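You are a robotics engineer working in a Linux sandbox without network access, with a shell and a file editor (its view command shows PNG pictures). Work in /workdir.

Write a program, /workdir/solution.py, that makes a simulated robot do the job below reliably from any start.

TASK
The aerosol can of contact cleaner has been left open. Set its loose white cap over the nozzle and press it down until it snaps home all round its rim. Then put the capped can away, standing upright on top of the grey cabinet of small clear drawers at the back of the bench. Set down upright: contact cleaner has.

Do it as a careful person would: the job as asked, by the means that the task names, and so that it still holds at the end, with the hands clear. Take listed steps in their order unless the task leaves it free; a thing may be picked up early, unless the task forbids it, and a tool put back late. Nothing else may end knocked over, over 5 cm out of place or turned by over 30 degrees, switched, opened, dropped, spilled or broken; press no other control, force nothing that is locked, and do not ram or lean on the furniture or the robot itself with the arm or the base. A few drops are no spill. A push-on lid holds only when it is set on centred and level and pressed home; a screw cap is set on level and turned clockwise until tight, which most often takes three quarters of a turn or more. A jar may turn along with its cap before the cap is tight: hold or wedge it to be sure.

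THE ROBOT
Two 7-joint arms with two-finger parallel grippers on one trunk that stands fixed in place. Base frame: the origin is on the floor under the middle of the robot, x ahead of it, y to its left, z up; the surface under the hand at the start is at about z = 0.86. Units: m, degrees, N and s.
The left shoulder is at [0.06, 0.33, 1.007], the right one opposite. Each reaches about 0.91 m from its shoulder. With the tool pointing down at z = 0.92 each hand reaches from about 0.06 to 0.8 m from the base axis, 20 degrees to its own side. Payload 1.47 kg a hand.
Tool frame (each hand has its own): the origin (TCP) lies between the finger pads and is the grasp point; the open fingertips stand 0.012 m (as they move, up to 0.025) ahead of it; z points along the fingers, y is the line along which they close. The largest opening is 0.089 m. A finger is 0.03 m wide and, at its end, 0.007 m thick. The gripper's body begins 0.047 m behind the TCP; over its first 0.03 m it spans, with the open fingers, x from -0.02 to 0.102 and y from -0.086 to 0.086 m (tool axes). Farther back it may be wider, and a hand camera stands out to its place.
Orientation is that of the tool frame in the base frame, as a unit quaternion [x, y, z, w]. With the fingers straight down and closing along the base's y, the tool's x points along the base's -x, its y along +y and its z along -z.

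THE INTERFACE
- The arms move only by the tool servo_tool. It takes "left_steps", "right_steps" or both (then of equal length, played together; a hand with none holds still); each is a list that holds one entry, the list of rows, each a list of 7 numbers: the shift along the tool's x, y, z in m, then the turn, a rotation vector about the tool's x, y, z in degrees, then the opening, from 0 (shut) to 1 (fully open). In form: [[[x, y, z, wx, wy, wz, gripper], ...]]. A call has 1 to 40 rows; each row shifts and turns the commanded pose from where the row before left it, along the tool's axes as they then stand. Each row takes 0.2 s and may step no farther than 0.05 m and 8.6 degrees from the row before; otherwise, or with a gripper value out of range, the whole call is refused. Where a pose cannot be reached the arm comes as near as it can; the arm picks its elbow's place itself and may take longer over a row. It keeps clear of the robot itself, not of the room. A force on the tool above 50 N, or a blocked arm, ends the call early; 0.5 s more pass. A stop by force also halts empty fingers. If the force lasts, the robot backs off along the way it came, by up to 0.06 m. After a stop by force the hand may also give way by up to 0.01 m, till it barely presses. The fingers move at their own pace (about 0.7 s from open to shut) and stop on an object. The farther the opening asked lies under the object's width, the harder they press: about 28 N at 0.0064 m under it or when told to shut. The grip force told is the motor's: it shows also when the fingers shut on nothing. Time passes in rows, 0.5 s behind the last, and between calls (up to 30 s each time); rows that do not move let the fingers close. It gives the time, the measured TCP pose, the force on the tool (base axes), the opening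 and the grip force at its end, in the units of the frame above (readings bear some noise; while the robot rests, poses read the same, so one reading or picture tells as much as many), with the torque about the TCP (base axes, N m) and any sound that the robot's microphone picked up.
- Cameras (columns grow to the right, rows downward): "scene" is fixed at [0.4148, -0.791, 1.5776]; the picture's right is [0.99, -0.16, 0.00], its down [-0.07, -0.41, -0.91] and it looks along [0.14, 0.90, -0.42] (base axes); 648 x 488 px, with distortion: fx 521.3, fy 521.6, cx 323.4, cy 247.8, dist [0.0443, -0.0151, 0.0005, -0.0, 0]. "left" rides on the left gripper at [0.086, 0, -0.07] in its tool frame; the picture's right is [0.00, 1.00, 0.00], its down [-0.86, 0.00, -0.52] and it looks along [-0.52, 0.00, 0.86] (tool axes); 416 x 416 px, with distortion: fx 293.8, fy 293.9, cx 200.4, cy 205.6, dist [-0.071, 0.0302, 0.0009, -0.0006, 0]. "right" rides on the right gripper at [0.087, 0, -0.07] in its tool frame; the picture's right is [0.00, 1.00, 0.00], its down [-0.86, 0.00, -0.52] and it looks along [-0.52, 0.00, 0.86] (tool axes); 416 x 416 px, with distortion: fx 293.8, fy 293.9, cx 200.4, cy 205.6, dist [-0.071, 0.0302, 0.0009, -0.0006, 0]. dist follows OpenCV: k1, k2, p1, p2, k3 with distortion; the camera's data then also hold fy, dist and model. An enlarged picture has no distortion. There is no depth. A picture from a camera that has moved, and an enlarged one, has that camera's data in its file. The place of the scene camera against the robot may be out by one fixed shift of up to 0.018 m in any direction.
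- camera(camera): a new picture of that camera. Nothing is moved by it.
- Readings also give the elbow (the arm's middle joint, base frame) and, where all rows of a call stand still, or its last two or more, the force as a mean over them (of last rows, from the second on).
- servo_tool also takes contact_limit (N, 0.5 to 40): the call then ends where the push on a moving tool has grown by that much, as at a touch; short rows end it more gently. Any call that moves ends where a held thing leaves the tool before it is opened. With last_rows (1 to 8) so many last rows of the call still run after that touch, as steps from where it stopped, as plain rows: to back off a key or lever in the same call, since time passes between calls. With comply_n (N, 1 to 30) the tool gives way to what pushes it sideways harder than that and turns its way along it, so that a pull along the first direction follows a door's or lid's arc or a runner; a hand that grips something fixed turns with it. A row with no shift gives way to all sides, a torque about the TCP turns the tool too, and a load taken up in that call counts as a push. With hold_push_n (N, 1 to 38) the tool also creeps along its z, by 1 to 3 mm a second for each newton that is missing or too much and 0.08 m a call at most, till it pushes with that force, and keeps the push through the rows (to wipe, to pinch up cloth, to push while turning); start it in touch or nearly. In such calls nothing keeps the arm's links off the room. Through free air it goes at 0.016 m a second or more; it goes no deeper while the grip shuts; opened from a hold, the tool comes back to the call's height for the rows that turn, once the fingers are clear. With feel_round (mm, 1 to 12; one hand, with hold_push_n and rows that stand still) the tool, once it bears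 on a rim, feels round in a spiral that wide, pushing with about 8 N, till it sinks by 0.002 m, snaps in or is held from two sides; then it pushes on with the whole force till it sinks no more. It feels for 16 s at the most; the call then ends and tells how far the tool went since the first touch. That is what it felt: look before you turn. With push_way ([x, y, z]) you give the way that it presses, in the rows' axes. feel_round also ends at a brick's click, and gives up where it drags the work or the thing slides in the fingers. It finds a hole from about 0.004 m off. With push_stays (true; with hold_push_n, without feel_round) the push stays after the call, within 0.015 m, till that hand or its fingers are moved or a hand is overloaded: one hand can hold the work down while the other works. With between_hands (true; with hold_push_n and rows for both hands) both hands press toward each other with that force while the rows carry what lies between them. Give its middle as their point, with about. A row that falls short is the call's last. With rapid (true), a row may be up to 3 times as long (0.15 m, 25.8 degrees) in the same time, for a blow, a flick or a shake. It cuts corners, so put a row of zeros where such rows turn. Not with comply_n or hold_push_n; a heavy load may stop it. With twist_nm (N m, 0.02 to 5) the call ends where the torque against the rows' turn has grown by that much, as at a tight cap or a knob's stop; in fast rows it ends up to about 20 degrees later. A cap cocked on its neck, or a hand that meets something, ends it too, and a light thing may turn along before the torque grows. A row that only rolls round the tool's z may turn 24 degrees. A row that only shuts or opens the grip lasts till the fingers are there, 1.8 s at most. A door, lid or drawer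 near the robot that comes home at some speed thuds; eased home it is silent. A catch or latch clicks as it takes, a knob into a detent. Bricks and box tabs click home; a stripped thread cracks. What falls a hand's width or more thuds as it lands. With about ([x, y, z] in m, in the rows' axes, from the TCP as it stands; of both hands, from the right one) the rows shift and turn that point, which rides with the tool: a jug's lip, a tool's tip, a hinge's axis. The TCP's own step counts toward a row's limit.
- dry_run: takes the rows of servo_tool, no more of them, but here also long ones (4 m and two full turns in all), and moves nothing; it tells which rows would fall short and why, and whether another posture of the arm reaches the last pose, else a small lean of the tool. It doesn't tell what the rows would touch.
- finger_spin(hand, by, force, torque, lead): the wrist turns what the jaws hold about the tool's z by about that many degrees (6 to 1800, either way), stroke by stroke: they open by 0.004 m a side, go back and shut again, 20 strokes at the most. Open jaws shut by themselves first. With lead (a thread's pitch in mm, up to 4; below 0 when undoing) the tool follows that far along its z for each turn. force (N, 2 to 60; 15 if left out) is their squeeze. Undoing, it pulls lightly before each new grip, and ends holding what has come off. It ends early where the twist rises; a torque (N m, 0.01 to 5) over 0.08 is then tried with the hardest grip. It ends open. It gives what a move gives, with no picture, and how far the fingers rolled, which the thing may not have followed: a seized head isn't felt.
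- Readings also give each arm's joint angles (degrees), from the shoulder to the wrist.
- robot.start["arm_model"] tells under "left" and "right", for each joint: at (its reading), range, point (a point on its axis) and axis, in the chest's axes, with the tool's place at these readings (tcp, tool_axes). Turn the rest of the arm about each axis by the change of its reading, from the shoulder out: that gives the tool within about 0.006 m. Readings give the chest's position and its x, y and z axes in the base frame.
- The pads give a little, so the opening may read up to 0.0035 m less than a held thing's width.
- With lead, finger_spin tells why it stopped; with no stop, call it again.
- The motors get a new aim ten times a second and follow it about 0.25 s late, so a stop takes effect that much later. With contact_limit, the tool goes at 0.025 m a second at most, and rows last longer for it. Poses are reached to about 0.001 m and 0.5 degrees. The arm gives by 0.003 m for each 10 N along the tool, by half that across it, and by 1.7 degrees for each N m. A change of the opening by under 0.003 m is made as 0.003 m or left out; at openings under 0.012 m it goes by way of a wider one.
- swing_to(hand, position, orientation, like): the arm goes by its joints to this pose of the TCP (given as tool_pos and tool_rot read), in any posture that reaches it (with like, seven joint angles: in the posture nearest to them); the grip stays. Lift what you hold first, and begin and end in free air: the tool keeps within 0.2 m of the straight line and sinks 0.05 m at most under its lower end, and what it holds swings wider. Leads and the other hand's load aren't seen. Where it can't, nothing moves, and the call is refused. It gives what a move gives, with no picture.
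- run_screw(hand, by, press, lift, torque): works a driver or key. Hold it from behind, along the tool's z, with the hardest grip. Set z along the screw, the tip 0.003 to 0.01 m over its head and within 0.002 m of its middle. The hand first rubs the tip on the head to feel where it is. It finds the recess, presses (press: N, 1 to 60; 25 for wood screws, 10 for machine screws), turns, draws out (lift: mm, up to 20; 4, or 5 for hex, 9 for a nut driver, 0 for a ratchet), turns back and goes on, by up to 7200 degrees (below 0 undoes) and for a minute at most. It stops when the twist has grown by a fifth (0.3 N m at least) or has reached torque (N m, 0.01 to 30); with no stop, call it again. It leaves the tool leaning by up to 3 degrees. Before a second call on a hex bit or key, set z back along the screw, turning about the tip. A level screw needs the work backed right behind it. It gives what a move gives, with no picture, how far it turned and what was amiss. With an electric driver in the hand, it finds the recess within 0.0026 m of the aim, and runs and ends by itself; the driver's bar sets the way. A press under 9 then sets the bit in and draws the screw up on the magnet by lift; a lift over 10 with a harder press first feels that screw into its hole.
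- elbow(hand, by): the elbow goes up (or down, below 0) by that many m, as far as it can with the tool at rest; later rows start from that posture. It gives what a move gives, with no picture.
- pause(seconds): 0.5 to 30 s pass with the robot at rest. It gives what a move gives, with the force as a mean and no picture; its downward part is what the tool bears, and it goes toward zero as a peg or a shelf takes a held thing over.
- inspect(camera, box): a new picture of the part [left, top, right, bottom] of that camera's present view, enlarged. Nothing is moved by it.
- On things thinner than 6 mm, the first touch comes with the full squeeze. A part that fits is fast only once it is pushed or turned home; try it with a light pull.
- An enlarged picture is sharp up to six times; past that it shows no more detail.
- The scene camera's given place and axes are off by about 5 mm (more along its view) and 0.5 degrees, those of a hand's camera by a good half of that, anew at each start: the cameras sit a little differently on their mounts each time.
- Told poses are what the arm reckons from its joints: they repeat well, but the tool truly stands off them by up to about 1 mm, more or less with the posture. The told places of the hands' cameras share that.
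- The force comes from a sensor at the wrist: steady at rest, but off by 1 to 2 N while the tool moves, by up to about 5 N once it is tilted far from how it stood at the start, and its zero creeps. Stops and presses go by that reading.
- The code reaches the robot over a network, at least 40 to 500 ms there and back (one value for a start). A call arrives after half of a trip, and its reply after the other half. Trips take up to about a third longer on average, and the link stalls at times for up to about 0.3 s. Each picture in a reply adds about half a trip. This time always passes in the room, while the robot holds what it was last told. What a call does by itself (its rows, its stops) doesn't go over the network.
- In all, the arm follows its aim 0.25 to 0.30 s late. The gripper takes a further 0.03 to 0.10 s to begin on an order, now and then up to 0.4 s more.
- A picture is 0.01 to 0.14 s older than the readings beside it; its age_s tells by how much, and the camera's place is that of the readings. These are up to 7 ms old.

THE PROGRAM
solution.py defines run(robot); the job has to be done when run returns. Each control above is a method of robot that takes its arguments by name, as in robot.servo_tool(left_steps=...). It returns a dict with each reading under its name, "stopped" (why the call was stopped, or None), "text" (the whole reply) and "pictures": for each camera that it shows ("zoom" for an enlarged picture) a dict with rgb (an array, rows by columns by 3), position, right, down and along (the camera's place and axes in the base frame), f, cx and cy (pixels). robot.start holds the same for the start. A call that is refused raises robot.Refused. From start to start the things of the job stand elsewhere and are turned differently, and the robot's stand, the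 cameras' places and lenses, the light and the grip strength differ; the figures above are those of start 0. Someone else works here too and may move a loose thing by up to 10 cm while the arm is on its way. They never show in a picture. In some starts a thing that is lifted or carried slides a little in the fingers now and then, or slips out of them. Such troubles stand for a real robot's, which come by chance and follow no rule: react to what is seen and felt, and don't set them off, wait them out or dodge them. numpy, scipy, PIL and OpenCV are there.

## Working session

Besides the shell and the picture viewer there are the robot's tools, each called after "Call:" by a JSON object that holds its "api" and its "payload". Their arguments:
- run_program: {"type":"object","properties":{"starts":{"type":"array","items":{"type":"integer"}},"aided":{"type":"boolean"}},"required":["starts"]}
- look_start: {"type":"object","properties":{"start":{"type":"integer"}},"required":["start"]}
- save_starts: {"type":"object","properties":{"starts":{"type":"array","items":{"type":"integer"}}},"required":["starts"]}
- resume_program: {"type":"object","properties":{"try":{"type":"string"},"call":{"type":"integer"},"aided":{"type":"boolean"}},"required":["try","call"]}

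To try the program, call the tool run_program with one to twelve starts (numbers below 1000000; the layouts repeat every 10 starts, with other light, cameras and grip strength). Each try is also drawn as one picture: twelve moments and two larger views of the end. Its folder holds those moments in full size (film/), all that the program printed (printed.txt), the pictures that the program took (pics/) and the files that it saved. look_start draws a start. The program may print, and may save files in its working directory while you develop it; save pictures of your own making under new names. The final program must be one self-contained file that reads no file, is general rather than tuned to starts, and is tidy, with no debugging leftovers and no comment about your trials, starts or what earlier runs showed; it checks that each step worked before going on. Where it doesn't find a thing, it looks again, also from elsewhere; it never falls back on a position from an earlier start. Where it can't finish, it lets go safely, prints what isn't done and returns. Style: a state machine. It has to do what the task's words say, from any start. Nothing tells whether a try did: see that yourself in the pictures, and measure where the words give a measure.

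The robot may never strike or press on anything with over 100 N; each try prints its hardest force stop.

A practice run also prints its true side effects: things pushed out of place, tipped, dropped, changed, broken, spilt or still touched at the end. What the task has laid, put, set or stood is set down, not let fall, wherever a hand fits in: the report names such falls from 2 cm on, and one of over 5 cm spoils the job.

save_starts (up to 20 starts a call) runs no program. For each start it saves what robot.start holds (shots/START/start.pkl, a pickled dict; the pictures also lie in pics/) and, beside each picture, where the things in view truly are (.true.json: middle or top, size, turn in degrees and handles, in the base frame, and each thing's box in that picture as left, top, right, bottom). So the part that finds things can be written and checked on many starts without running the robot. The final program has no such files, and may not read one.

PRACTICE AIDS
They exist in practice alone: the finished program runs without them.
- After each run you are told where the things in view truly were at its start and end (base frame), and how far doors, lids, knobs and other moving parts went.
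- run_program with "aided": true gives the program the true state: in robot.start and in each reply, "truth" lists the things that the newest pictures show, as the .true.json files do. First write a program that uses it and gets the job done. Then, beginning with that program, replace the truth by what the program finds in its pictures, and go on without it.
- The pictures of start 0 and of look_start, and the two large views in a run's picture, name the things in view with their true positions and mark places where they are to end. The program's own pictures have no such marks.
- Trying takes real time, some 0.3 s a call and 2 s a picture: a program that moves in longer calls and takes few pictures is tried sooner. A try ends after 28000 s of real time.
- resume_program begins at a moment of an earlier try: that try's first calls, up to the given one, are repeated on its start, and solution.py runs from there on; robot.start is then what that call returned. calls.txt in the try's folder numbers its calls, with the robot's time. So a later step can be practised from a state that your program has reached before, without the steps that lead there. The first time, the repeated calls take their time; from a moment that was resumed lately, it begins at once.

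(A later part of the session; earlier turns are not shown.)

```bash
cd /workdir; ls; ls dev runs; cat dev/mk.sh; wc -l dev/*.py
```

```text
dev
pics
runs
shots
solution.py
start0
view
dev:
ba.pkl
col.py
data.py
e1.py
e2.py
e3.py
e4.py
e5.py
e6.py
e7.py
fault.py
grid.py
hook.py
job.py
k1.py
k2.py
k3.py
k4.py
k5.py
kin.py
lib0.py
mk.sh
mont.py
prof.py
quiet.py
slide.py
slide2.py
sum.sh
t1.py
t2.py
t3.py
t4.py
t5.py
t6.py
tri.py
vision.py

runs:
002_start0
003_start0
004_start0
005_start10
006_start20
007_start21
007_start22
007_start23
007_start24
007_start25
007_start26
007_start27
007_start28
007_start29
008_start27
008_start30
008_start31
008_start32
008_start33
008_start34
008_start35
008_start36
009_start27
010_start30
010_start31
010_start32
010_start33
010_start34
010_start35
010_start36
010_start37
010_start38
010_start39
010_start40
010_start41
011_start30
011_start34
012_start27
012_start30
012_start32
012_start34
#!/bin/bash
cd /workdir/dev
case $1 in
 final) cat vision.py job.py > ../solution.py;;
 hook) cat vision.py job.py hook.py > ../solution.py;;
 *) (cat vision.py job.py hook.py fault.py; echo "KINDS='$1'.split(',')") > ../solution.py;;
esac
python -c "import ast;ast.parse(open('../solution.py').read())"
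   20 dev/col.py
   13 dev/data.py
   30 dev/e1.py
   32 dev/e2.py
   19 dev/e3.py
   21 dev/e4.py
   57 dev/e5.py
   67 dev/e6.py
   66 dev/e7.py
   29 dev/fault.py
   10 dev/grid.py
   40 dev/hook.py
  546 dev/job.py
   15 dev/k1.py
   18 dev/k2.py
   18 dev/k3.py
   20 dev/k4.py
   16 dev/k5.py
   31 dev/kin.py
   67 dev/lib0.py
    8 dev/mont.py
   20 dev/prof.py
    4 dev/quiet.py
    9 dev/slide.py
   12 dev/slide2.py
   30 dev/t1.py
   21 dev/t2.py
   40 dev/t3.py
   17 dev/t4.py
   16 dev/t5.py
    7 dev/t6.py
   15 dev/tri.py
  351 dev/vision.py
 1685 total
```

```bash
cd /workdir; cat dev/job.py
```

```text
class Setback(Exception):
    """A step did not work out; the job goes on from a fresh look."""


def tool_axes(pitch, yaw):
    """Fingers straight down, then pitched toward the bearing yaw; the camera is on the side away from it."""
    return Rotation.from_euler("ZY", [yaw, -pitch], degrees=True).as_matrix() @ np.diag([-1.0, 1.0, -1.0])


def wrapped(degrees):
    return (degrees + 180.0) % 360.0 - 180.0


def at_height(point, z):
    return np.array([point[0], point[1], z])


def apart(a, b):
    return float(np.linalg.norm((a - b)[:2]))


class Arm:
    """One arm with its gripper and camera. It keeps track of the commanded pose, which rows start from."""

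    FULL_WIDTH = 0.089

    def __init__(self, robot, hand, mounts):
        self.robot, self.hand, self.mounts = robot, hand, mounts
        self.readings = dict(robot.start)
        self.sounds = ""
        self.opening = 1.0
        self.loaded = False
        self.aim = self.pose()

    def read(self, name):
        return self.readings[f"{self.hand}_{name}"]

    def pose(self):
        return np.array(self.read("tool_pos")), Rotation.from_quat(self.read("tool_rot")).as_matrix()

    def push(self):
        """The upward force on the tool."""
        return self.read("ft_force")[2]

    def call(self, control, **arguments):
        try:
            reply = getattr(self.robot, control)(**arguments)
        except self.robot.Refused as refusal:
            raise Setback(f"{control} was refused: {refusal}") from refusal
        self.readings.update(reply)
        self.sounds += "".join(line for line in reply["text"].splitlines() if line.startswith("heard"))
        return reply

    def holds(self):
        return self.read("grip_force") > 3.0 and self.read("width") > max(self.opening * self.FULL_WIDTH + 0.001, 0.05)

    def check_load(self):
        if self.loaded and not self.holds():
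            self.loaded = False
            self.aim = self.pose()
            raise Setback("the held thing slipped out of the fingers")

    def rows(self, way, step, turn):
        position, rotation = self.aim
        rows = []
        for goal, goal_rotation in way:
            spin = Rotation.from_matrix(rotation.T @ goal_rotation).as_rotvec(degrees=True)
            count = int(np.ceil(max(1, np.linalg.norm(goal - position) / step, np.linalg.norm(spin) / turn)))
            for _ in range(count):
                rows.append([*map(float, rotation.T @ (goal - position) / count), *map(float, spin / count), self.opening])
                rotation = rotation @ Rotation.from_rotvec(spin / count, degrees=True).as_matrix()
            position = goal
        return rows

    def reaches(self, *way):
        """Whether the straight ways through these poses are in reach from here."""
        rows = self.rows(way, 0.1, 20.0)
        return "every row is in reach" in self.call("dry_run", **{f"{self.hand}_steps": [rows]})["text"]

    def move(self, goal, rotation=None, step=0.04, touch=None, pressing=False):
        """Goes straight to a pose. With touch (N), it ends at a contact and tells whether there was one."""
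        rotation = self.aim[1] if rotation is None else rotation
        rows = self.rows([(goal, rotation)], 0.004 if touch else step, 7.0)
        options = {"contact_limit": touch} if touch else {}
        for first in range(0, len(rows), 40):
            stopped = self.call("servo_tool", **{f"{self.hand}_steps": [rows[first:first + 40]]}, **options)["stopped"]
            self.check_load()
            if stopped and touch:
                self.aim = self.pose()[0], rotation
                return True
            if stopped:
                self.aim = self.pose()
                raise Setback(stopped)
        self.aim = goal, rotation
        if not pressing:
            self.check_arrival()
        return False

    def shift(self, by, **options):
        return self.move(self.aim[0] + by, **options)

    def check_arrival(self):
        position, rotation = self.pose()
        turned = Rotation.from_matrix(rotation.T @ self.aim[1]).magnitude()
        if np.linalg.norm(position - self.aim[0]) > 0.005 or turned > np.radians(3):
            self.aim = position, rotation
            raise Setback("the arm fell short of a pose")

    def swing(self, goal, rotation, posture):
        """Goes by the joints to a pose in free air, in the posture nearest to the given one."""
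        self.call("swing_to", hand=self.hand, position=list(map(float, goal)), like=list(map(float, posture)),
                  orientation=list(map(float, Rotation.from_matrix(rotation).as_quat())))
        self.aim = goal, rotation
        self.check_load()
        self.check_arrival()

    def grip(self, opening):
        self.opening, self.loaded = opening, False
        self.call("servo_tool", **{f"{self.hand}_steps": [[[0, 0, 0, 0, 0, 0, opening]] * 3]})

    def take(self, opening):
        self.grip(opening)
        if not self.holds():
            raise Setback("the fingers closed on nothing")
        self.loaded = True

    def look(self, shrink=1):
        view = View(self.hand, self.call("camera", camera=self.hand)["pictures"][self.hand], self.mounts, shrink)
        cover_fingers(view, *self.pose(), self.read("width"))
        return view


SHOULDER = np.array([0.06, -0.33, 1.007])
LEFT_LOOKOUT = np.array([0.22, 0.40, 1.24]), tool_axes(15, -68), [-21, -44, -10, 106, 9, 119, 88]
BENCH_LOOKOUTS = [((0.29, -0.08, 1.31), -8, 10), ((0.45, -0.08, 1.22), -5, 0), ((0.35, -0.32, 1.25), -10, -20),
                  ((0.32, 0.10, 1.18), -5, 15)]
CABINET_LOOKOUTS = [((0.45, -0.02, 1.31), 35, 0), ((0.42, -0.16, 1.32), 38, 10), ((0.38, -0.30, 1.28), 40, 10)]
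BENCH_MIDDLE, BENCH_SPAN = np.array([0.42, -0.03, BENCH_Z]), (0.30, 0.48)
TRAVEL_Z = 1.20
CAP_OPENING = 0.66
CAN_PITCH = 5
CAP_PITCH = 30
SETBACKS_ALLOWED = 14

SURE = {CAP: 0.60, OPEN_CAN: 0.46, CAPPED_CAN: 0.46, CABINET: 0.38}
SURE_CLOSE_UP = 0.38


def overhead(goal, pitch, yaw):
    """A pose with the fingers down, and the right arm's posture for it, elbow up."""
    goal = np.array(goal, float)
    toward = bearing(goal - SHOULDER)
    return goal, tool_axes(pitch, yaw), [toward, 0, 0, 80, 0, 105 - pitch, np.clip(wrapped(toward - 180 - yaw), -165, 165)]


def from_the_side(goal, pitch, veer=0.0):
    """A pose with the fingers nearly level and the camera on top, and the right arm's posture for it."""
    reach = at_height(goal - SHOULDER, 0.0)
    toward = bearing(reach) + np.interp(np.linalg.norm(reach), [0.3, 0.5, 0.65], [65, 50, 25]) + veer
    return goal, tool_axes(pitch - 90, toward + 180), [bearing(reach - 0.33 * heading(toward)), 0, 0, 140, 80, 85, -135]


def level_way(rotation):
    return unit(at_height(rotation[:, 2], 0.0))


class Job:
    """The state machine: each state does one step, checks it and returns the next state."""

    def __init__(self, robot):
        mounts = Mounts()
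        self.arm, self.watcher = Arm(robot, "right", mounts), Arm(robot, "left", mounts)
        self.can = self.cap = self.cabinet = None
        self.bench_views = []
        self.rest = None
        self.band = None
        self.cap_home = False
        self.put_away = False

    def run(self):
        state, setbacks = self.prepare, 0
        while state:
            try:
                state = state()
            except Setback as setback:
                print(f"{state.__name__}: {setback}")
                setbacks += 1
                if setbacks > SETBACKS_ALLOWED + 3:
                    break
                state = self.put_back if self.arm.loaded else self.stand_back
                self.giving_up = setbacks > SETBACKS_ALLOWED
        if not self.cap_home:
            print("Not done: the cap is not pressed home on the can.")
        if not self.put_away:
            print("Not done: the can does not stand on the cabinet.")

    giving_up = False

    # ---- finding things

    def prepare(self):
        self.watcher.swing(*LEFT_LOOKOUT)
        return self.survey

    def survey(self):
        """Finds the can and the cap on the bench, from one lookout after another, and picks the next step."""
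        for lookout in BENCH_LOOKOUTS:
            self.arm.swing(*overhead(*lookout))
            views = self.bench_views = [self.arm.look(), self.watcher.look()]
            self.can = self.spot_standing(views, OPEN_CAN, CAPPED_CAN) or self.spot_lying_can(views)
            if not self.can:
                continue
            if self.can.axis[2] < 0.5:
                self.cap_home = False
                return self.stand_can_up
            if self.can.shape is CAPPED_CAN:
                return self.press_cap if not self.cap_home else self.take_can if self.cabinet else self.find_cabinet
            self.cap_home = False
            for view in views:
                view.cover(cylinder(self.can.foot, 0.155, RADIUS + 0.003))
            self.cap = self.spot_cap(views)
            if self.cap:
                return self.take_cap if self.cap.axis[2] > 0.5 else self.turn_cap
        raise Setback(f"the {'cap' if self.can else 'can'} is nowhere to be seen")

    @staticmethod
    def surest(sightings):
        best = max(sightings, key=lambda sighting: sighting.score - SURE[sighting.shape], default=None)
        return best if best and best.score > SURE[best.shape] else None

    def spot_standing(self, views, *shapes):
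        return self.surest([find_standing(views, shape, BENCH_MIDDLE, BENCH_SPAN, 0.006, 4)[0] for shape in shapes])

    @staticmethod
    def lying_poses(views, colour, turn):
        """Points on the axis of a thing on its side, where its top shows this colour, with every bearing."""
        spots = BENCH_MIDDLE + lattice(*(np.arange(-s, s, 0.005) for s in BENCH_SPAN), [RADIUS])
        spots = spots[np.any([colour(view, spots + RADIUS * UP) for view in views], 0)]
        axes = heading(np.arange(0, 360, turn))
        return np.repeat(spots, len(axes), 0), np.tile(axes, (len(spots), 1))

    def spot_lying_can(self, views):
        bands, axes = self.lying_poses(views, View.teal, 6)
        feet = bands - BAND_HEIGHT * axes
        return self.surest([find_lying(views, shape, shape.middle(feet, axes), axes)[0]
                            for shape in (OPEN_CAN, CAPPED_CAN) if len(feet)])

    def spot_cap(self, views):
        sightings = find_standing(views, CAP, BENCH_MIDDLE, BENCH_SPAN, 0.006, 4)
        if sightings[0].score < SURE[CAP] + 0.12:
            middles, axes = self.lying_poses(views, View.pale, 24)
            sightings += find_lying(views, CAP, middles, axes, 6) if len(axes) else []
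        return self.surest(sightings)

    def clearance(self, start, end):
        """How far a line on the bench is from the nearest spot that the last survey did not show as bare."""
        spots = at_height(start, BENCH_Z) + lattice(*[np.arange(-0.3, 0.3, 0.01)] * 2, [0.0])
        taken = spots[~np.any([view.orange(spots) for view in self.bench_views], 0)]
        line = np.linspace(start, end, 8)
        return np.linalg.norm(taken[:, None, :2] - line[:, :2], axis=2).min(initial=0.3)

    def free_spot(self, height, pitch):
        """A side pose for standing a thing on the bench, with the most room for it and for the hand."""
        def room(pose):
            spot, back = pose[0], -level_way(pose[1])
            gap = self.clearance(spot, spot + 0.1 * back)
            if self.can.axis[2] > 0.5:
                gap = min(gap, *(apart(spot + d * back, self.can.foot) - 0.06 for d in np.arange(0, 0.4, 0.04)))
            return gap
        spots = lattice(np.arange(0.22, 0.35, 0.03), np.arange(-0.13, 0.16, 0.03), [BENCH_Z + height])
        return max((from_the_side(spot, pitch) for spot in spots), key=room)

    def look_over(self, thing, height, yaws):
        """Measures a standing thing from straight above, and follows it if it has been moved.

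        Two views that are turned against each other also tell how the camera sits on its mount.
        """
        for _ in range(3):
            views, places = [], []
            for yaw in yaws:
                self.arm.move(at_height(thing.foot, height), tool_axes(0, yaw))
                views.append(self.arm.look())
                if self.arm.loaded:
                    views[-1].cover(cylinder(self.arm.pose()[0] - (CAP_GRASP + 0.001) * UP, 0.05, RADIUS + 0.001))
                seen = find_standing(views[-1:], thing.shape, thing.foot, (0.12, 0.12), 0.0025, 3)[0]
                if seen.score < SURE[thing.shape] - 0.05:
                    raise Setback("it is not where it was seen")
                places.append(seen.foot)
                moved = apart(seen.foot, thing.foot) > 0.02 or apart(seen.foot, places[0]) > 0.014
                if moved:
                    break
            if moved:
                thing = seen
                continue
            if len(views) > 1:
                seen = fit(views, thing.shape, np.mean(places, 0), UP, FLAT, (14, 10, 8, 6, 4, 3, 2, 2), SURE[thing.shape])
            if seen.score > SURE[thing.shape] - 0.05:
                return seen
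        raise Setback("the views of it do not agree")

    def look_closely(self, thing):
        """A last look before the fingers close in."""
        seen = find_standing([self.arm.look()], thing.shape, thing.foot, (0.012, 0.012), 0.0015, 3)[0]
        if seen.score < SURE_CLOSE_UP or apart(seen.foot, thing.foot) > 0.008:
            raise Setback("it has been moved")
        return seen

    def find_cabinet(self):
        views = []
        for lookout in CABINET_LOOKOUTS:
            if self.cabinet:
                break
            self.arm.swing(*overhead(*lookout))
            views.append(self.arm.look())
            if len(views) > 1:
                self.cabinet = self.surest([find_cabinet(views[-2:])])
        if not self.cabinet:
            raise Setback("the cabinet is nowhere to be seen")
        return self.survey

    # ---- capping

    def room_for_hand(self, yaw):
        """The gap between the can and the gripper's body when that stands over the cap."""
        x, y, _ = (self.can.foot - self.cap.foot) @ tool_axes(0, yaw)
        return np.hypot(max(x - 0.125, -0.065 - x, 0), max(abs(y) - 0.086, 0)) - RADIUS

    def take_cap(self):
        arm = self.arm
        yaws = (0, -30, 20, -60, -90, -120, -150, -180)
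        yaw = max(yaws, key=lambda yaw: min(self.room_for_hand(yaw), 0.02))
        self.cap = self.look_over(self.cap, BENCH_Z + 0.24, (yaw - 110 if yaw > -100 else yaw + 110, yaw))
        if self.room_for_hand(yaw) < 0.008:
            raise Setback("the can is in the hand's way")
        arm.move(self.cap.foot + 0.11 * UP)
        grasp = self.look_closely(self.cap).foot + CAP_GRASP * UP
        arm.move(at_height(grasp, arm.aim[0][2]))
        if arm.move(grasp, touch=4):
            raise Setback("the fingers met something on the way down to the cap")
        arm.take(CAP_OPENING)
        self.rest = arm.aim
        arm.move(at_height(grasp, BENCH_Z + 0.26))
        return self.seat_cap

    def seat_cap(self):
        arm = self.arm
        self.can = self.look_over(self.can, BENCH_Z + 0.28, (-90, 0))
        hang = hang_of_cap(arm.look(2), arm.pose()[0])
        if hang > CAP_GRASP + 0.014:
            raise Setback("the cap has slid too far in the fingers")
        seat = self.can.foot + (CAP_SEAT + hang) * UP
        arm.move(seat + 0.055 * UP)
        arm.sounds = ""
        touched = arm.move(seat - 0.022 * UP, touch=4)
        if not touched or arm.pose()[0][2] > seat[2] + 0.009:
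            raise Setback("the cap did not settle on the can's rim")
        arm.grip(1.0)
        arm.move(at_height(seat, BENCH_Z + 0.28))
        self.can = self.can._replace(shape=CAPPED_CAN)
        return self.press_cap

    def press_cap(self):
        """Presses on the middle of the cap with the shut fingers until it snaps home."""
        arm = self.arm
        self.can = self.look_over(self.can, BENCH_Z + 0.28, (-90, 0))
        top = self.can.foot + (CAPPED_HEIGHT + 0.025) * UP
        arm.grip(0.0)
        arm.move(top + 0.02 * UP)
        unloaded = arm.push()
        if not arm.move(top - 0.015 * UP, touch=4) or abs(arm.pose()[0][2] - top[2]) > 0.008:
            raise Setback("the cap is not at the height of the can's rim")
        for depth in (0.014, 0.004, 0.004, 0.004):
            arm.shift(-depth * UP, step=0.0015, pressing=True)
            if arm.push() - unloaded > 22:
                break
        arm.move(top + 0.05 * UP, step=0.01)
        arm.grip(1.0)
        self.cap_home = "snap" in arm.sounds or self.cap_bears_can()
        arm.sounds = ""
        if not self.cap_home:
            raise Setback("the cap has not snapped home")
        arm.move(at_height(top, TRAVEL_Z))
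        return self.survey if self.cabinet else self.find_cabinet

    def cap_bears_can(self):
        """A light pull: a cap that is home brings the can's weight with it."""
        arm = self.arm
        grasp = self.can.foot + (CAP_SEAT + CAP_GRASP) * UP
        if arm.move(grasp, touch=4):
            raise Setback("the fingers met the cap")
        empty = arm.push()
        arm.take(CAP_OPENING)
        self.rest = arm.aim
        arm.shift(0.006 * UP, step=0.002)
        arm.call("pause", seconds=0.6)
        weight = empty - arm.push()
        arm.move(grasp - 0.004 * UP, touch=3)
        arm.grip(1.0)
        return weight > 1.0

    # ---- putting the can away

    def take_can(self):
        arm = self.arm
        grasp = self.can.foot + CAN_GRASP * UP

        def room(pose):
            back = -level_way(pose[1])
            return min(self.clearance(grasp + 0.09 * back, grasp + 0.2 * back), 0.04)

        poses = [from_the_side(grasp, CAN_PITCH, veer) for veer in (0, -12, -24, 12, -36, 24)]
        for _, rotation, posture in sorted(poses, key=room, reverse=True):
            ready = grasp - 0.12 * level_way(rotation) + 0.04 * UP
            arm.swing(at_height(ready, TRAVEL_Z), rotation, posture)
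            if arm.reaches((ready, rotation), (grasp, rotation), (at_height(grasp, 1.3), rotation)):
                break
        else:
            raise Setback("the can is out of reach")
        self.look_closely(self.can)
        arm.move(ready)
        grasp = self.look_closely(self.can).foot + CAN_GRASP * UP
        if arm.move(grasp, touch=4):
            raise Setback("the fingers met something on the way to the can")
        arm.take(0.0)
        self.rest = arm.aim
        self.band = band_above_fingers(arm.look(), *arm.pose())
        if self.band is None:
            raise Setback("the can is not upright in the fingers")
        return self.carry_can

    def hang_of_can(self):
        """How far the can's foot is under the fingers now."""
        band = band_above_fingers(self.arm.look(), *self.arm.pose())
        if band is None or abs(self.band - band) > 0.02:
            raise Setback("the can has slid too far in the fingers")
        return CAN_GRASP + self.band - band

    def carry_can(self):
        """Takes the can to the front right part of the cabinet's top, which is open to above, and sets it down."""
        arm = self.arm
        back = self.cabinet.axis
        place = self.cabinet.foot + CABINET_HEIGHT * UP - 0.015 * back - 0.115 * np.cross(UP, back)
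        toward = bearing(place - SHOULDER) + 20
        rotation, way_in = tool_axes(CAN_PITCH - 90, toward + 180), heading(toward)
        arm.move(at_height(arm.aim[0], place[2] + CAN_GRASP + 0.05), step=0.03)
        arm.move(place - 0.17 * way_in + (self.hang_of_can() + 0.065) * UP, rotation, step=0.03)
        arm.move(place - 0.06 * way_in + (self.hang_of_can() + 0.065) * UP, step=0.02)
        standing = place + self.hang_of_can() * UP
        arm.move(standing + 0.04 * UP, step=0.02)
        if not arm.move(standing - 0.02 * UP, touch=3):
            raise Setback("the cabinet's top is not under the can")
        arm.grip(1.0)
        arm.shift(-0.14 * way_in, step=0.02)
        self.can = self.can._replace(foot=place)
        return self.check_result

    def check_result(self):
        arm = self.arm
        way_in = level_way(arm.aim[1])
        for distance, height in ((0.24, 0.17), (0.32, 0.20)):
            arm.move(self.can.foot - distance * way_in + height * UP)
            if self.surest(find_standing([arm.look()], CAPPED_CAN, self.can.foot, (0.04, 0.04), 0.002)):
                self.put_away = True
                return None
        raise Setback("the can is not seen standing on the cabinet")

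    # ---- recovering

    def put_back(self):
        """Sets the held thing down on the bench by touch."""
        arm = self.arm
        goal, rotation = self.rest
        if apart(arm.aim[0], goal) > 0.01:
            arm.shift(max(BENCH_Z + 0.28 - arm.aim[0][2], 0.0) * UP)
            if arm.aim[0][0] > 0.74:
                arm.move(at_height(arm.aim[0] - 0.17 * level_way(arm.aim[1]), 1.31), step=0.02)
            arm.move(at_height(goal, arm.aim[0][2]), rotation, step=0.03)
        if arm.aim[0][2] > goal[2] + 0.1:
            arm.move(goal + 0.1 * UP, rotation, step=0.03)
        arm.move(goal - 0.015 * UP, rotation, touch=3)
        return self.stand_back

    def stand_back(self):
        """Opens the hand and draws it back into free air."""
        arm = self.arm
        arm.grip(1.0)
        position, rotation = arm.aim
        if position[2] < BENCH_Z + 0.22 or position[0] > 0.7:
            arm.shift(-0.12 * unit(rotation[:, 2] * [1, 1, rotation[2, 2] < -0.3]), step=0.02)
        arm.shift(max(TRAVEL_Z - arm.aim[0][2], 0.0) * UP)
        return None if self.giving_up else self.survey

    def take_lying(self, thing, along, pitch):
        """Grips a thing on its side from above, along from its foot, with the camera toward its top."""
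        arm = self.arm
        for _ in range(3):
            grasp, yaw = thing.foot + along * thing.axis + 0.002 * UP, bearing(-thing.axis)
            over, rotation, posture = overhead(at_height(grasp, BENCH_Z + 0.26), 0, yaw)
            arm.swing(over, rotation, posture)
            views = [arm.look()]
            arm.move(over - 0.05 * UP + 0.03 * rotation[:, 1])
            views.append(arm.look())
            middle = thing.shape.middle(thing.foot, thing.axis)
            poses = lattice(*[np.arange(-0.03, 0.031, 0.003)] * 2, [0.0], bearing(thing.axis) + np.arange(-16, 17, 4))
            seen = find_lying(views, thing.shape, middle + poses[:, :3], heading(poses[:, 3]))[0]
            if seen.score < SURE_CLOSE_UP:
                raise Setback("it does not lie where it was seen")
            settled = apart(seen.foot, thing.foot) < 0.02
            thing = seen
            if settled:
                break
        grasp, rotation = thing.foot + along * thing.axis + 0.002 * UP, tool_axes(pitch, bearing(-thing.axis))
        arm.move(grasp + 0.13 * UP, rotation)
        if arm.move(grasp, touch=4) and arm.pose()[0][2] > grasp[2] + 0.008:
            raise Setback("the fingers met something on the way down")

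    def set_down_turned(self, pose):
        """Lifts what is held, turns the hand to a side pose, and sets the thing down there."""
        arm = self.arm
        self.rest = arm.aim
        goal, rotation, posture = pose
        arm.move(at_height(arm.aim[0], BENCH_Z + 0.28), step=0.03)
        arm.swing(at_height(goal, BENCH_Z + 0.30), rotation, posture)
        self.rest = goal, rotation
        return self.put_back

    def stand_can_up(self):
        pose = self.free_spot(CAN_GRASP, CAN_PITCH)
        self.take_lying(self.can, CAN_GRASP, CAN_PITCH)
        self.arm.take(0.0)
        return self.set_down_turned(pose)

    def turn_cap(self):
        pose = self.free_spot(CAP_GRASP, CAP_PITCH)
        self.take_lying(self.cap, CAP_GRASP, CAP_PITCH)
        self.arm.take(CAP_OPENING)
        return self.set_down_turned(pose)


FLAT = freedom(0.02 * np.eye(3)[:2])


def run(robot):
    Job(robot).run()
```

```bash
cd /workdir; cat dev/vision.py; cat dev/hook.py dev/fault.py
```

```text
from collections import namedtuple

import cv2
import numpy as np
from scipy.spatial.transform import Rotation

UP = np.array([0.0, 0.0, 1.0])
BENCH_Z = 0.86
RADIUS = 0.033
CAP_HEIGHT = 0.0455
CAP_SEAT = 0.130
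CAPPED_HEIGHT = CAP_SEAT + CAP_HEIGHT
BAND_HEIGHT = 0.111
CAP_GRASP = 0.028
CAN_GRASP = 0.095
CABINET_LENGTH, CABINET_DEPTH, CABINET_HEIGHT = 0.388, 0.148, 0.30


def unit(v):
    return v / np.maximum(np.linalg.norm(v, axis=-1, keepdims=True), 1e-9)


def heading(degrees):
    a = np.radians(degrees)
    return np.stack([np.cos(a), np.sin(a), np.zeros_like(a)], -1)


def bearing(v):
    return float(np.degrees(np.arctan2(v[1], v[0])))


class View:
    """One picture with its camera, ready for matching outlines."""

    BINS = 8
    MIX = np.array([[0.33, 1.0, 0.6], [0.33, 0.0, -1.2], [0.33, -1.0, 0.6]], np.float32)

    def __init__(self, camera, picture, mount, shrink=1):
        self.camera, self.mount = camera, mount
        self.eye = np.array(picture["position"], float)
        self.axes = np.array([picture[k] for k in ("right", "down", "along")], float)
        self.focal = np.array([picture["f"], picture.get("fy", picture["f"])]) / shrink
        self.centre = (np.array([picture["cx"], picture["cy"]]) + 0.5) / shrink - 0.5
        self.dist = picture.get("dist", [0.0] * 5)
        rgb = cv2.resize(picture["rgb"], None, fx=1 / shrink, fy=1 / shrink, interpolation=cv2.INTER_AREA)
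        self.rgb = cv2.GaussianBlur(rgb.astype(np.float32), (0, 0), 0.9)
        self.tones = np.log(self.rgb + 25.0) @ self.MIX
        self.clear = np.zeros(self.rgb.shape[:2], np.uint8)
        self.clear[3:-3, 3:-3] = 1
        self._edges = None

    def project(self, points, error=None):
        """Pixels of points in the base frame; error is the camera's shift and turn on its mount."""
        error = self.mount[self.camera] if error is None else error
        turn = np.eye(3) + np.cross(np.eye(3), error[3:])
        local = (points - self.eye - error[:3] @ self.axes) @ (self.axes.T @ turn)
        depth = np.maximum(local[..., 2], 1e-3)
        x, y = np.clip(local[..., 0] / depth, -2, 2), np.clip(local[..., 1] / depth, -2, 2)
        k1, k2, p1, p2, _ = self.dist
        r2 = np.minimum(x * x + y * y, 1.5)
        gain = 1 + r2 * (k1 + k2 * r2)
        u = x * gain + 2 * p1 * x * y + p2 * (r2 + 2 * x * x)
        v = y * gain + 2 * p2 * x * y + p1 * (r2 + 2 * y * y)
        return np.stack([u, v], -1) * self.focal + self.centre

    def cover(self, corners):
        """Marks what lies behind a convex body as unseen."""
        hull = cv2.convexHull(np.round(self.project(corners)).astype(np.int32))
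        cv2.fillConvexPoly(self.clear, hull, 0)

    def cells(self, pixels):
        """Rows, columns and whether the picture shows the room there."""
        height, width = self.clear.shape
        cols = np.clip(pixels[..., 0] + 0.5, 0, width - 1).astype(int)
        rows = np.clip(pixels[..., 1] + 0.5, 0, height - 1).astype(int)
        return rows, cols, self.clear[rows, cols] > 0

    def colours(self, points):
        """Log red, green and blue at these points, and whether the picture shows them."""
        rows, cols, clear = self.cells(self.project(points))
        return np.moveaxis(np.log(self.rgb[rows, cols] + 10.0), -1, 0), clear

    def teal(self, points):
        (red, green, blue), clear = self.colours(points)
        return clear & (np.minimum(green, blue + 0.1) - red > 0.2)

    def pale(self, points):
        (red, _, blue), clear = self.colours(points)
        return clear & (red - blue < 0.5) & (blue > 4.0)

    def orange(self, points):
        (red, green, blue), clear = self.colours(points)
        return clear & (red - blue > 0.5) & (red - green > 0.2)

    def edges(self):
        """For each direction, how surely an edge with that normal lies at or near each pixel."""
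        if self._edges is None:
            gx, gy = (cv2.Sobel(self.tones, cv2.CV_32F, *order, scale=0.125) for order in ((1, 0), (0, 1)))
            angles = np.arange(self.BINS) * np.pi / self.BINS
            slopes = [np.linalg.norm(gx * np.cos(a) + gy * np.sin(a), axis=2).astype(np.float32) for a in angles]
            maps = []
            for k, slope in enumerate(slopes):
                slope = np.maximum(slope - 1.3 * slopes[k - self.BINS // 2], 0)
                sure = cv2.dilate(slope / (slope + 0.03), np.ones((3, 3), np.uint8))
                maps.append(cv2.GaussianBlur(sure, (0, 0), 1.0))
            self._edges = np.array(maps)
        return self._edges

    def nearest_edges(self, pixels, normals, reach):
        """Offset along each normal to the likeliest edge, and that edge's strength (0 to 1)."""
        offsets = np.arange(-reach - 1.5, reach + 1.6, 0.5)
        across = normals[:, ::-1] * [1, -1]
        strips = []
        for side in (-1.5, 0.0, 1.5):
            spots = (pixels + side * across)[:, None] + offsets[:, None] * normals[:, None]
            strips.append(cv2.remap(self.tones, spots.astype(np.float32), None, cv2.INTER_LINEAR,
                                    borderMode=cv2.BORDER_REPLICATE))
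        profile = sum(strips) / 3
        slope = np.linalg.norm(profile[:, 4:] - profile[:, :-4], axis=2) / 2
        aslant = np.linalg.norm(strips[2] - strips[0], axis=2)[:, 3:-3] / 3
        before, middle, after, offsets = slope[:, :-2], slope[:, 1:-1], slope[:, 2:], offsets[3:-3]
        clean = np.maximum(middle - aslant, 0) * ((middle >= before) & (middle > after))
        strength = clean / (clean + 0.02)
        best = np.arange(len(pixels)), np.argmax(strength * np.exp(-0.5 * (offsets / reach) ** 2), 1)
        fraction = (after - before)[best] / np.maximum(2 * (2 * middle - before - after)[best], 1e-6)
        return offsets[best[1]] + 0.5 * np.clip(fraction, -0.5, 0.5), strength[best]


class Round:
    """A body of revolution. rings: (radius, height, way the end at it faces, or 0 for a painted line)."""

    def __init__(self, height, rings, walls):
        self.height, self.rings, self.walls = height, np.array(rings), np.array(walls)

    def middle(self, foot, axis):
        return foot + axis * self.height / 2

    def frame(self, foot, axis, eye):
        level = np.sum((eye - foot) * axis, -1, keepdims=True)
        outward = eye - foot - level * axis
        toward = unit(outward + 1e-6)
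        return toward, np.cross(axis, toward), np.linalg.norm(outward, axis=-1, keepdims=True), level

    def outline(self, foot, axis, eye, count):
        """Points on the edges as seen from the eye, their directions, and which of them show."""
        toward, beside, distance, level = self.frame(foot, axis, eye)
        radius, height, facing = np.repeat(self.rings, count, 0).T
        angle = np.tile((np.arange(count) + 0.5) * 2 * np.pi / count, len(self.rings))
        shows = (distance * np.cos(angle) > radius * 1.1) | ((level - height) * facing > 0)
        share = (np.arange(count // 4) + 0.5) / (count // 4)
        wall_height = np.tile((self.walls[:, 1:2] + share * np.diff(self.walls[:, 1:])).ravel(), 2)
        wall_radius = np.tile(np.repeat(self.walls[:, 0], len(share)), 2)
        wall_angle = np.arccos(np.minimum(wall_radius / distance, 1)) * np.repeat([1, -1], len(wall_height) // 2)
        shows = np.hstack([shows, distance > wall_radius * 1.3])
        on_wall = np.r_[0 * angle, 1 + 0 * wall_height][:, None]
        angle = np.hstack([np.tile(angle, (len(foot), 1)), wall_angle])[..., None]
        cos, sin = np.cos(angle), np.sin(angle)
        toward, beside, axis = toward[:, None], beside[:, None], axis[:, None]
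        points = (foot[:, None] + np.r_[height, wall_height][:, None] * axis
                  + np.r_[radius, wall_radius][:, None] * (cos * toward + sin * beside))
        return points, on_wall * axis + (1 - on_wall) * (cos * beside - sin * toward), shows


class Cabinet:
    """A box with four by four drawers; its foot is the middle of its base, its axis points to its back."""

    def __init__(self):
        front, back, end, top = -CABINET_DEPTH / 2, CABINET_DEPTH / 2, CABINET_LENGTH / 2, CABINET_HEIGHT
        lines = [((front, y, 0), (front, y, top), 0) for y in np.linspace(-end, end, 5)]
        lines += [((front, -end, z), (front, end, z), 0) for z in np.linspace(0, top, 5)[[0, 0, 1, 2, 3, 4]]]
        lines.append(((back, -end, top), (back, end, top), 0))
        for side in (-1, 1):
            y = side * end
            lines += [((front, y, top), (back, y, top), 0), ((front, y, 0), (back, y, 0), side),
                      ((back, y, 0), (back, y, top), side)]
        self.starts, self.ends, self.sides = (np.array(part, float) for part in zip(*lines))

    def middle(self, foot, axis):
        return foot

    def outline(self, foot, axis, eye, count):
        count //= 3
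        share = ((np.arange(count) + 0.5) / count)[:, None]
        local = (self.starts[:, None] + share * (self.ends - self.starts)[:, None]).reshape(-1, 3)
        along = np.repeat(unit(self.ends - self.starts), count, 0)
        frame = np.stack([axis, np.cross(UP, axis), np.broadcast_to(UP, axis.shape)], 1)
        sides = np.repeat(self.sides, count)
        beside = np.sum((eye - foot) * frame[:, 1], -1, keepdims=True)
        return foot[:, None] + local @ frame, along @ frame, (sides == 0) | (beside * sides > CABINET_LENGTH / 2)


CAN_WALLS = [(0.0321, 0.004, 0.066), (0.0321, 0.066, 0.128)]
CAP = Round(CAP_HEIGHT, [(0.0325, 0.0, -1), (0.0317, 0.0435, 1)], [(0.0323, 0.0, 0.041)])
OPEN_CAN = Round(0.1615, [(0.0318, 0.004, -1), (0.0312, 0.1281, 1), (0.0156, 0.1486, 1), (0.0127, 0.150, 1),
                          (0.008, 0.1595, 1)], CAN_WALLS)
CAPPED_CAN = Round(CAPPED_HEIGHT, [(0.0318, 0.004, -1), (0.0325, 0.1303, 0), (0.0317, 0.1743, 1)],
                   CAN_WALLS + [(0.0323, 0.130, 0.171)])
CABINET = Cabinet()

Sighting = namedtuple("Sighting", "shape foot axis score")


def traced(view, shape, foot, axis, count):
    """The outline of each pose in the picture: points, pixels, unit normals and what can be seen."""
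    points, directions, shows = shape.outline(foot, axis, view.eye, count)
    pixels = view.project(points)
    normals = unit((view.project(points + 0.001 * directions) - pixels)[..., ::-1] * [1, -1])
    return points, pixels, normals, shows


def rate(views, shape, feet, axes):
    """How well the pictures' edges follow the shape's outline in each of many poses."""
    scores = []
    for first in range(0, len(feet), 2000):
        part = slice(first, first + 2000)
        total, seen = 0.0, 0.0
        for view in views:
            _, pixels, normals, shows = traced(view, shape, feet[part], axes[part], 16)
            rows, cols, clear = view.cells(pixels)
            bins = np.round(np.arctan2(normals[..., 1], normals[..., 0]) * View.BINS / np.pi).astype(int) % View.BINS
            total = total + np.sum(view.edges()[bins, rows, cols] * (shows & clear), 1)
            seen = seen + np.sum(shows * np.where(clear, 1.0, 0.3), 1)
        scores.append(total / seen)
    return np.concatenate(scores)


def freedom(shifts=(), turns=()):
    """The ways in which a fit may move a thing, each as long as the error to be expected."""
    return np.array([np.r_[s, 0, 0, 0] for s in shifts] + [np.r_[0, 0, 0, t] for t in turns])


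def fit(views, shape, foot, axis, ways, reaches=(5, 4, 3, 3, 2, 2), learn_above=1.0):
    """Lays the outline on the edges of all views, allowing for each camera's error on its mount.

    What a fit that scores over learn_above tells of these errors is kept.
    """
    cameras = sorted({view.camera for view in views})
    mount = views[0].mount
    spread = np.array([mount.spread[camera] for camera in cameras])
    start = np.array([mount[camera] for camera in cameras])
    free = len(ways)
    state = np.zeros(free + start.size)
    score = 0.0
    for reach in reaches:
        errors = start + np.einsum("ki,kij->kj", state[free:].reshape(-1, 6), spread)
        normal, pull = np.eye(len(state)), -state
        middle = shape.middle(foot, axis)
        support, expected = 0.0, 0.0
        for view in views:
            k = cameras.index(view.camera)
            points, _, normals, shows = (a[0] for a in traced(view, shape, foot[None], axis[None], 48))
            pixels = view.project(points, errors[k])
            use = shows & view.cells(pixels)[2]
            expected += use.sum() + 0.3 * (shows & ~use).sum()
            if use.sum() < 5:
                continue
            points, pixels, normals = points[use], pixels[use], normals[use]
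            offsets, strength = view.nearest_edges(pixels, normals, reach)
            moved = {i: view.project(points + 0.01 * (way[:3] + np.cross(way[3:], points - middle)), errors[k])
                     for i, way in enumerate(ways)}
            for i, step in enumerate(spread[k]):
                moved[free + 6 * k + i] = view.project(points, errors[k] + 0.01 * step)
            slopes = np.zeros((len(points), len(state)))
            for i, there in moved.items():
                slopes[:, i] = np.sum((there - pixels) * normals, 1) / 0.01
            weight = 0.3 * strength ** 2 / (1 + (offsets / (0.4 * reach)) ** 2)
            normal += slopes.T @ (slopes * weight[:, None])
            pull = pull + slopes.T @ (offsets * weight)
            support += np.sum(strength * np.exp(-0.5 * (offsets / 1.3) ** 2))
        step = np.linalg.solve(normal, pull)
        state = state + step
        twist = step[:free] @ ways
        turn = Rotation.from_rotvec(twist[3:])
        foot, axis = middle + twist[:3] + turn.apply(foot - middle), turn.apply(axis)
        score = support / expected
    if score > learn_above:
        doubt = np.linalg.inv(normal)
        for k, camera in enumerate(cameras):
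            part = slice(free + 6 * k, free + 6 * k + 6)
            mount[camera] = start[k] + state[part] @ spread[k]
            mount.spread[camera] = np.linalg.cholesky(doubt[part, part] + 0.02 * np.eye(6)).T @ spread[k]
    return Sighting(shape, foot, axis, score)


def search(views, shape, feet, axes, ways, tries=3):
    """Fits the shape at the best few of many poses; the sightings, best first."""
    scores = rate(views, shape, feet, axes)
    middles = shape.middle(feet, axes)
    found = []
    for _ in range(tries):
        best = np.argmax(scores)
        found.append(fit(views, shape, feet[best], axes[best], ways))
        scores[(np.linalg.norm(middles - middles[best], axis=1) < 0.012) & (axes @ axes[best] > 0.9)] = -1
    return sorted(found, key=lambda sighting: -sighting.score)


def lattice(*ranges):
    return np.stack(np.meshgrid(*ranges, indexing="ij"), -1).reshape(-1, len(ranges))


def find_standing(views, shape, centre, span, step, tries=2):
    """The shape upright at the height of centre, within span (x, y) of it."""
    feet = centre + lattice(*(np.arange(-s, s + step / 2, step) for s in span), [0.0])
    return search(views, shape, feet, np.tile(UP, (len(feet), 1)), freedom(0.02 * np.eye(3)[:2]), tries)


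def find_lying(views, shape, middles, axes, tries=3):
    """The shape on its side, at or near one of these poses."""
    ways = freedom(np.diag([0.02, 0.02, 0.002]), [0.2 * UP])
    return search(views, shape, middles - axes * shape.height / 2, axes, ways, tries)


def hang_of_cap(view, tcp):
    """How far the rim of the cap in the fingers is under them."""
    feet = tcp + lattice([-0.002, 0.0, 0.002], [0.0], -CAP_GRASP - np.arange(-0.004, 0.026, 0.001))
    ways = freedom(np.diag([0.001, 0.001, 0.01]))
    return tcp[2] - search([view], CAP, feet, np.tile(UP, (len(feet), 1)), ways, 1)[0].foot[2]


def band_above_fingers(view, tcp, rotation):
    """How far above the fingers the teal band of a can held upright ends; None if it is out of sight."""
    heights = np.arange(0.075, -0.01, -0.0005)
    wall = RADIUS * heading(bearing(-rotation[:, 2]) + np.linspace(-30, 30, 13))
    rows = np.flatnonzero(view.teal(tcp + heights[:, None, None] * UP + wall).mean(1) > 0.5)
    return heights[rows[0]] if len(rows) else None


def cylinder(foot, height, radius):
    ring = foot + radius * heading(np.arange(0, 360, 15))
    return np.vstack([ring, ring + height * UP])


def find_cabinet(views):
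    poses = lattice(np.arange(0.6, 1.0, 0.008), np.arange(-0.4, 0.4, 0.008), [BENCH_Z], np.arange(-12, 13, 3))
    return search(views, CABINET, poses[:, :3], heading(poses[:, 3]), freedom(np.diag([0.02, 0.02, 0.002]), [0.1 * UP]))[0]


class Mounts(dict):
    """Each camera's estimated shift (m) and turn (rad) on its mount, and how far off they may be."""

    def __init__(self):
        super().__init__({camera: np.zeros(6) for camera in ("left", "right", "scene")})
        hand = np.diag(np.repeat([0.0025, 0.004], 3))
        self.spread = {"left": hand, "right": hand, "scene": np.diag(np.repeat([0.012, 0.009], 3))}


def cover_fingers(view, position, rotation, width):
    for side in (-1, 1):
        corners = [(x, side * (width / 2 + y), z) for x in (-0.018, 0.018)
                   for y, z in ((-0.001, 0.024), (0.010, 0.024), (-0.001, -0.04), (0.04, -0.04))]
        view.cover(position + np.array(corners) @ rotation.T)

# ---------------- practice hook
import builtins, pickle, time as _time
np.set_printoptions(precision=4,suppress=True,linewidth=200)
def LOG(*a):
    with open('log.txt','a') as f: builtins.print(*a,file=f)
def print(*a):
    LOG('!!',*a); builtins.print(str(a[0])[:160])
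TRUTH={}; NP=[0]; STATE=['']
def _wrap_call(old):
    def call(self,control,**k):
        rep=old(self,control,**k)
        for t in (rep.get('truth') or []): TRUTH[t['name']]=t
        if control=='camera':
            NP[0]+=1
            pickle.dump({'pic':rep['pictures'][k['camera']],'cam':k['camera'],'state':{a:b for a,b in self.readings.items() if a not in('pictures','arm_model','truth')},'truth':dict(TRUTH),'mount':dict(self.mounts)},open(f'p{NP[0]:02d}_{STATE[0]}.pkl','wb'))
            LOG(f' pic{NP[0]}',*[(n[:3],TRUTH[n]['centre'],TRUTH[n]['tilt']) for n in('lid','contact cleaner can') if n in TRUTH])
        elif control=='dry_run': LOG(' dry',rep['text'][:200])
        else:
            LOG(f" {rep['time']:.0f}s {control[:5]} {self.hand[0]} {self.pose()[0]} F={self.read('ft_force')} w={self.read('width')} g={self.read('grip_force')} q={np.round(self.read('joint angles')).astype(int)}",'STOP' if rep['stopped'] else '',*[l for l in rep['text'].splitlines() if l.startswith('heard')])
        return rep
    return call
Arm.call=_wrap_call(Arm.call)
NAMES={CAP:'cap',OPEN_CAN:'open',CAPPED_CAN:'capped',CABINET:'cab'}
def _wrap_search(old):
    def search(views,shape,*a,**k):
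        t=_time.time(); r=old(views,shape,*a,**k); LOG('  see',NAMES.get(shape),len(views),r[0].foot,r[0].axis.round(2),[round(float(s.score),2) for s in r],f'{_time.time()-t:.1f}s'); return r
    return search
search=_wrap_search(search)
def _wrap_state(n):
    old=getattr(Job,n)
    def f(self,*a,**k):
        if n not in('look_over','hang_of_can','cap_bears_can'): STATE[0]=n.replace('_','-'); LOG('==',n)
        r=old(self,*a,**k)
        if n=='look_over': LOG('  over',r.foot,round(r.score,2))
        if n in('hang_of_can','cap_bears_can'): LOG('  '+n,r)
        return r
    f.__name__=n; setattr(Job,n,f)
for n in 'prepare survey find_cabinet take_cap seat_cap press_cap take_can carry_can check_result put_back stand_back stand_can_up turn_cap move_cap look_over hang_of_can cap_bears_can'.split():
    if hasattr(Job,n): _wrap_state(n)

# ---------------- staged drops, for practice
import os, random
def _fault_run(robot):
    rnd=random.Random(int(robot.start['pictures']['scene']['rgb'].astype(int).sum())); kind=rnd.choice(KINDS); done=[]
    builtins.print('FAULT',kind)
    job=Job(robot); arm=job.arm
    def let_go():
        robot.servo_tool(right_steps=[[[0,0,0,0,0,0,1.0]]*3]); robot.servo_tool(right_steps=[[[0,0,0,0,0,0,arm.opening]]*4])
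    old_seat,old_carry=job.seat_cap,job.carry_can
    def seat_cap():
        if kind.startswith('cap') and not done:
            done.append(1); p=arm.aim[0]; yaw=rnd.uniform(-200,0)
            if kind=='capnear':
                d=heading(rnd.uniform(-150,-30)); goal=job.can.foot+d*rnd.uniform(0.07,0.10); R=tool_axes(22,bearing(-d))
                arm.swing(*overhead(at_height(goal,1.14),22,bearing(-d))); arm.move(at_height(goal,0.905))
                arm.move(at_height(goal,0.905)); let_go(); arm.opening=1.0
            elif kind=='capside':
                arm.move(at_height(p,1.1),tool_axes(0,yaw)); arm.move(at_height(p,1.0),tool_axes(-60,yaw)); let_go()
            else:
                arm.move(at_height(p+[0,0.05,0],1.1),tool_axes(0,yaw)); arm.move(at_height(p+[0,0.05,0],1.1),tool_axes(rnd.uniform(-20,20),yaw)); let_go()
        return old_seat()
    def carry_can():
        if kind.startswith('can') and not done:
            done.append(1); arm.move(at_height(arm.aim[0],rnd.uniform(1.15,1.3)),step=0.03); let_go()
        return old_carry()
    seat_cap.__name__='seat_cap'; job.seat_cap=seat_cap; job.carry_can=carry_can
    job.run()
run=_fault_run
```

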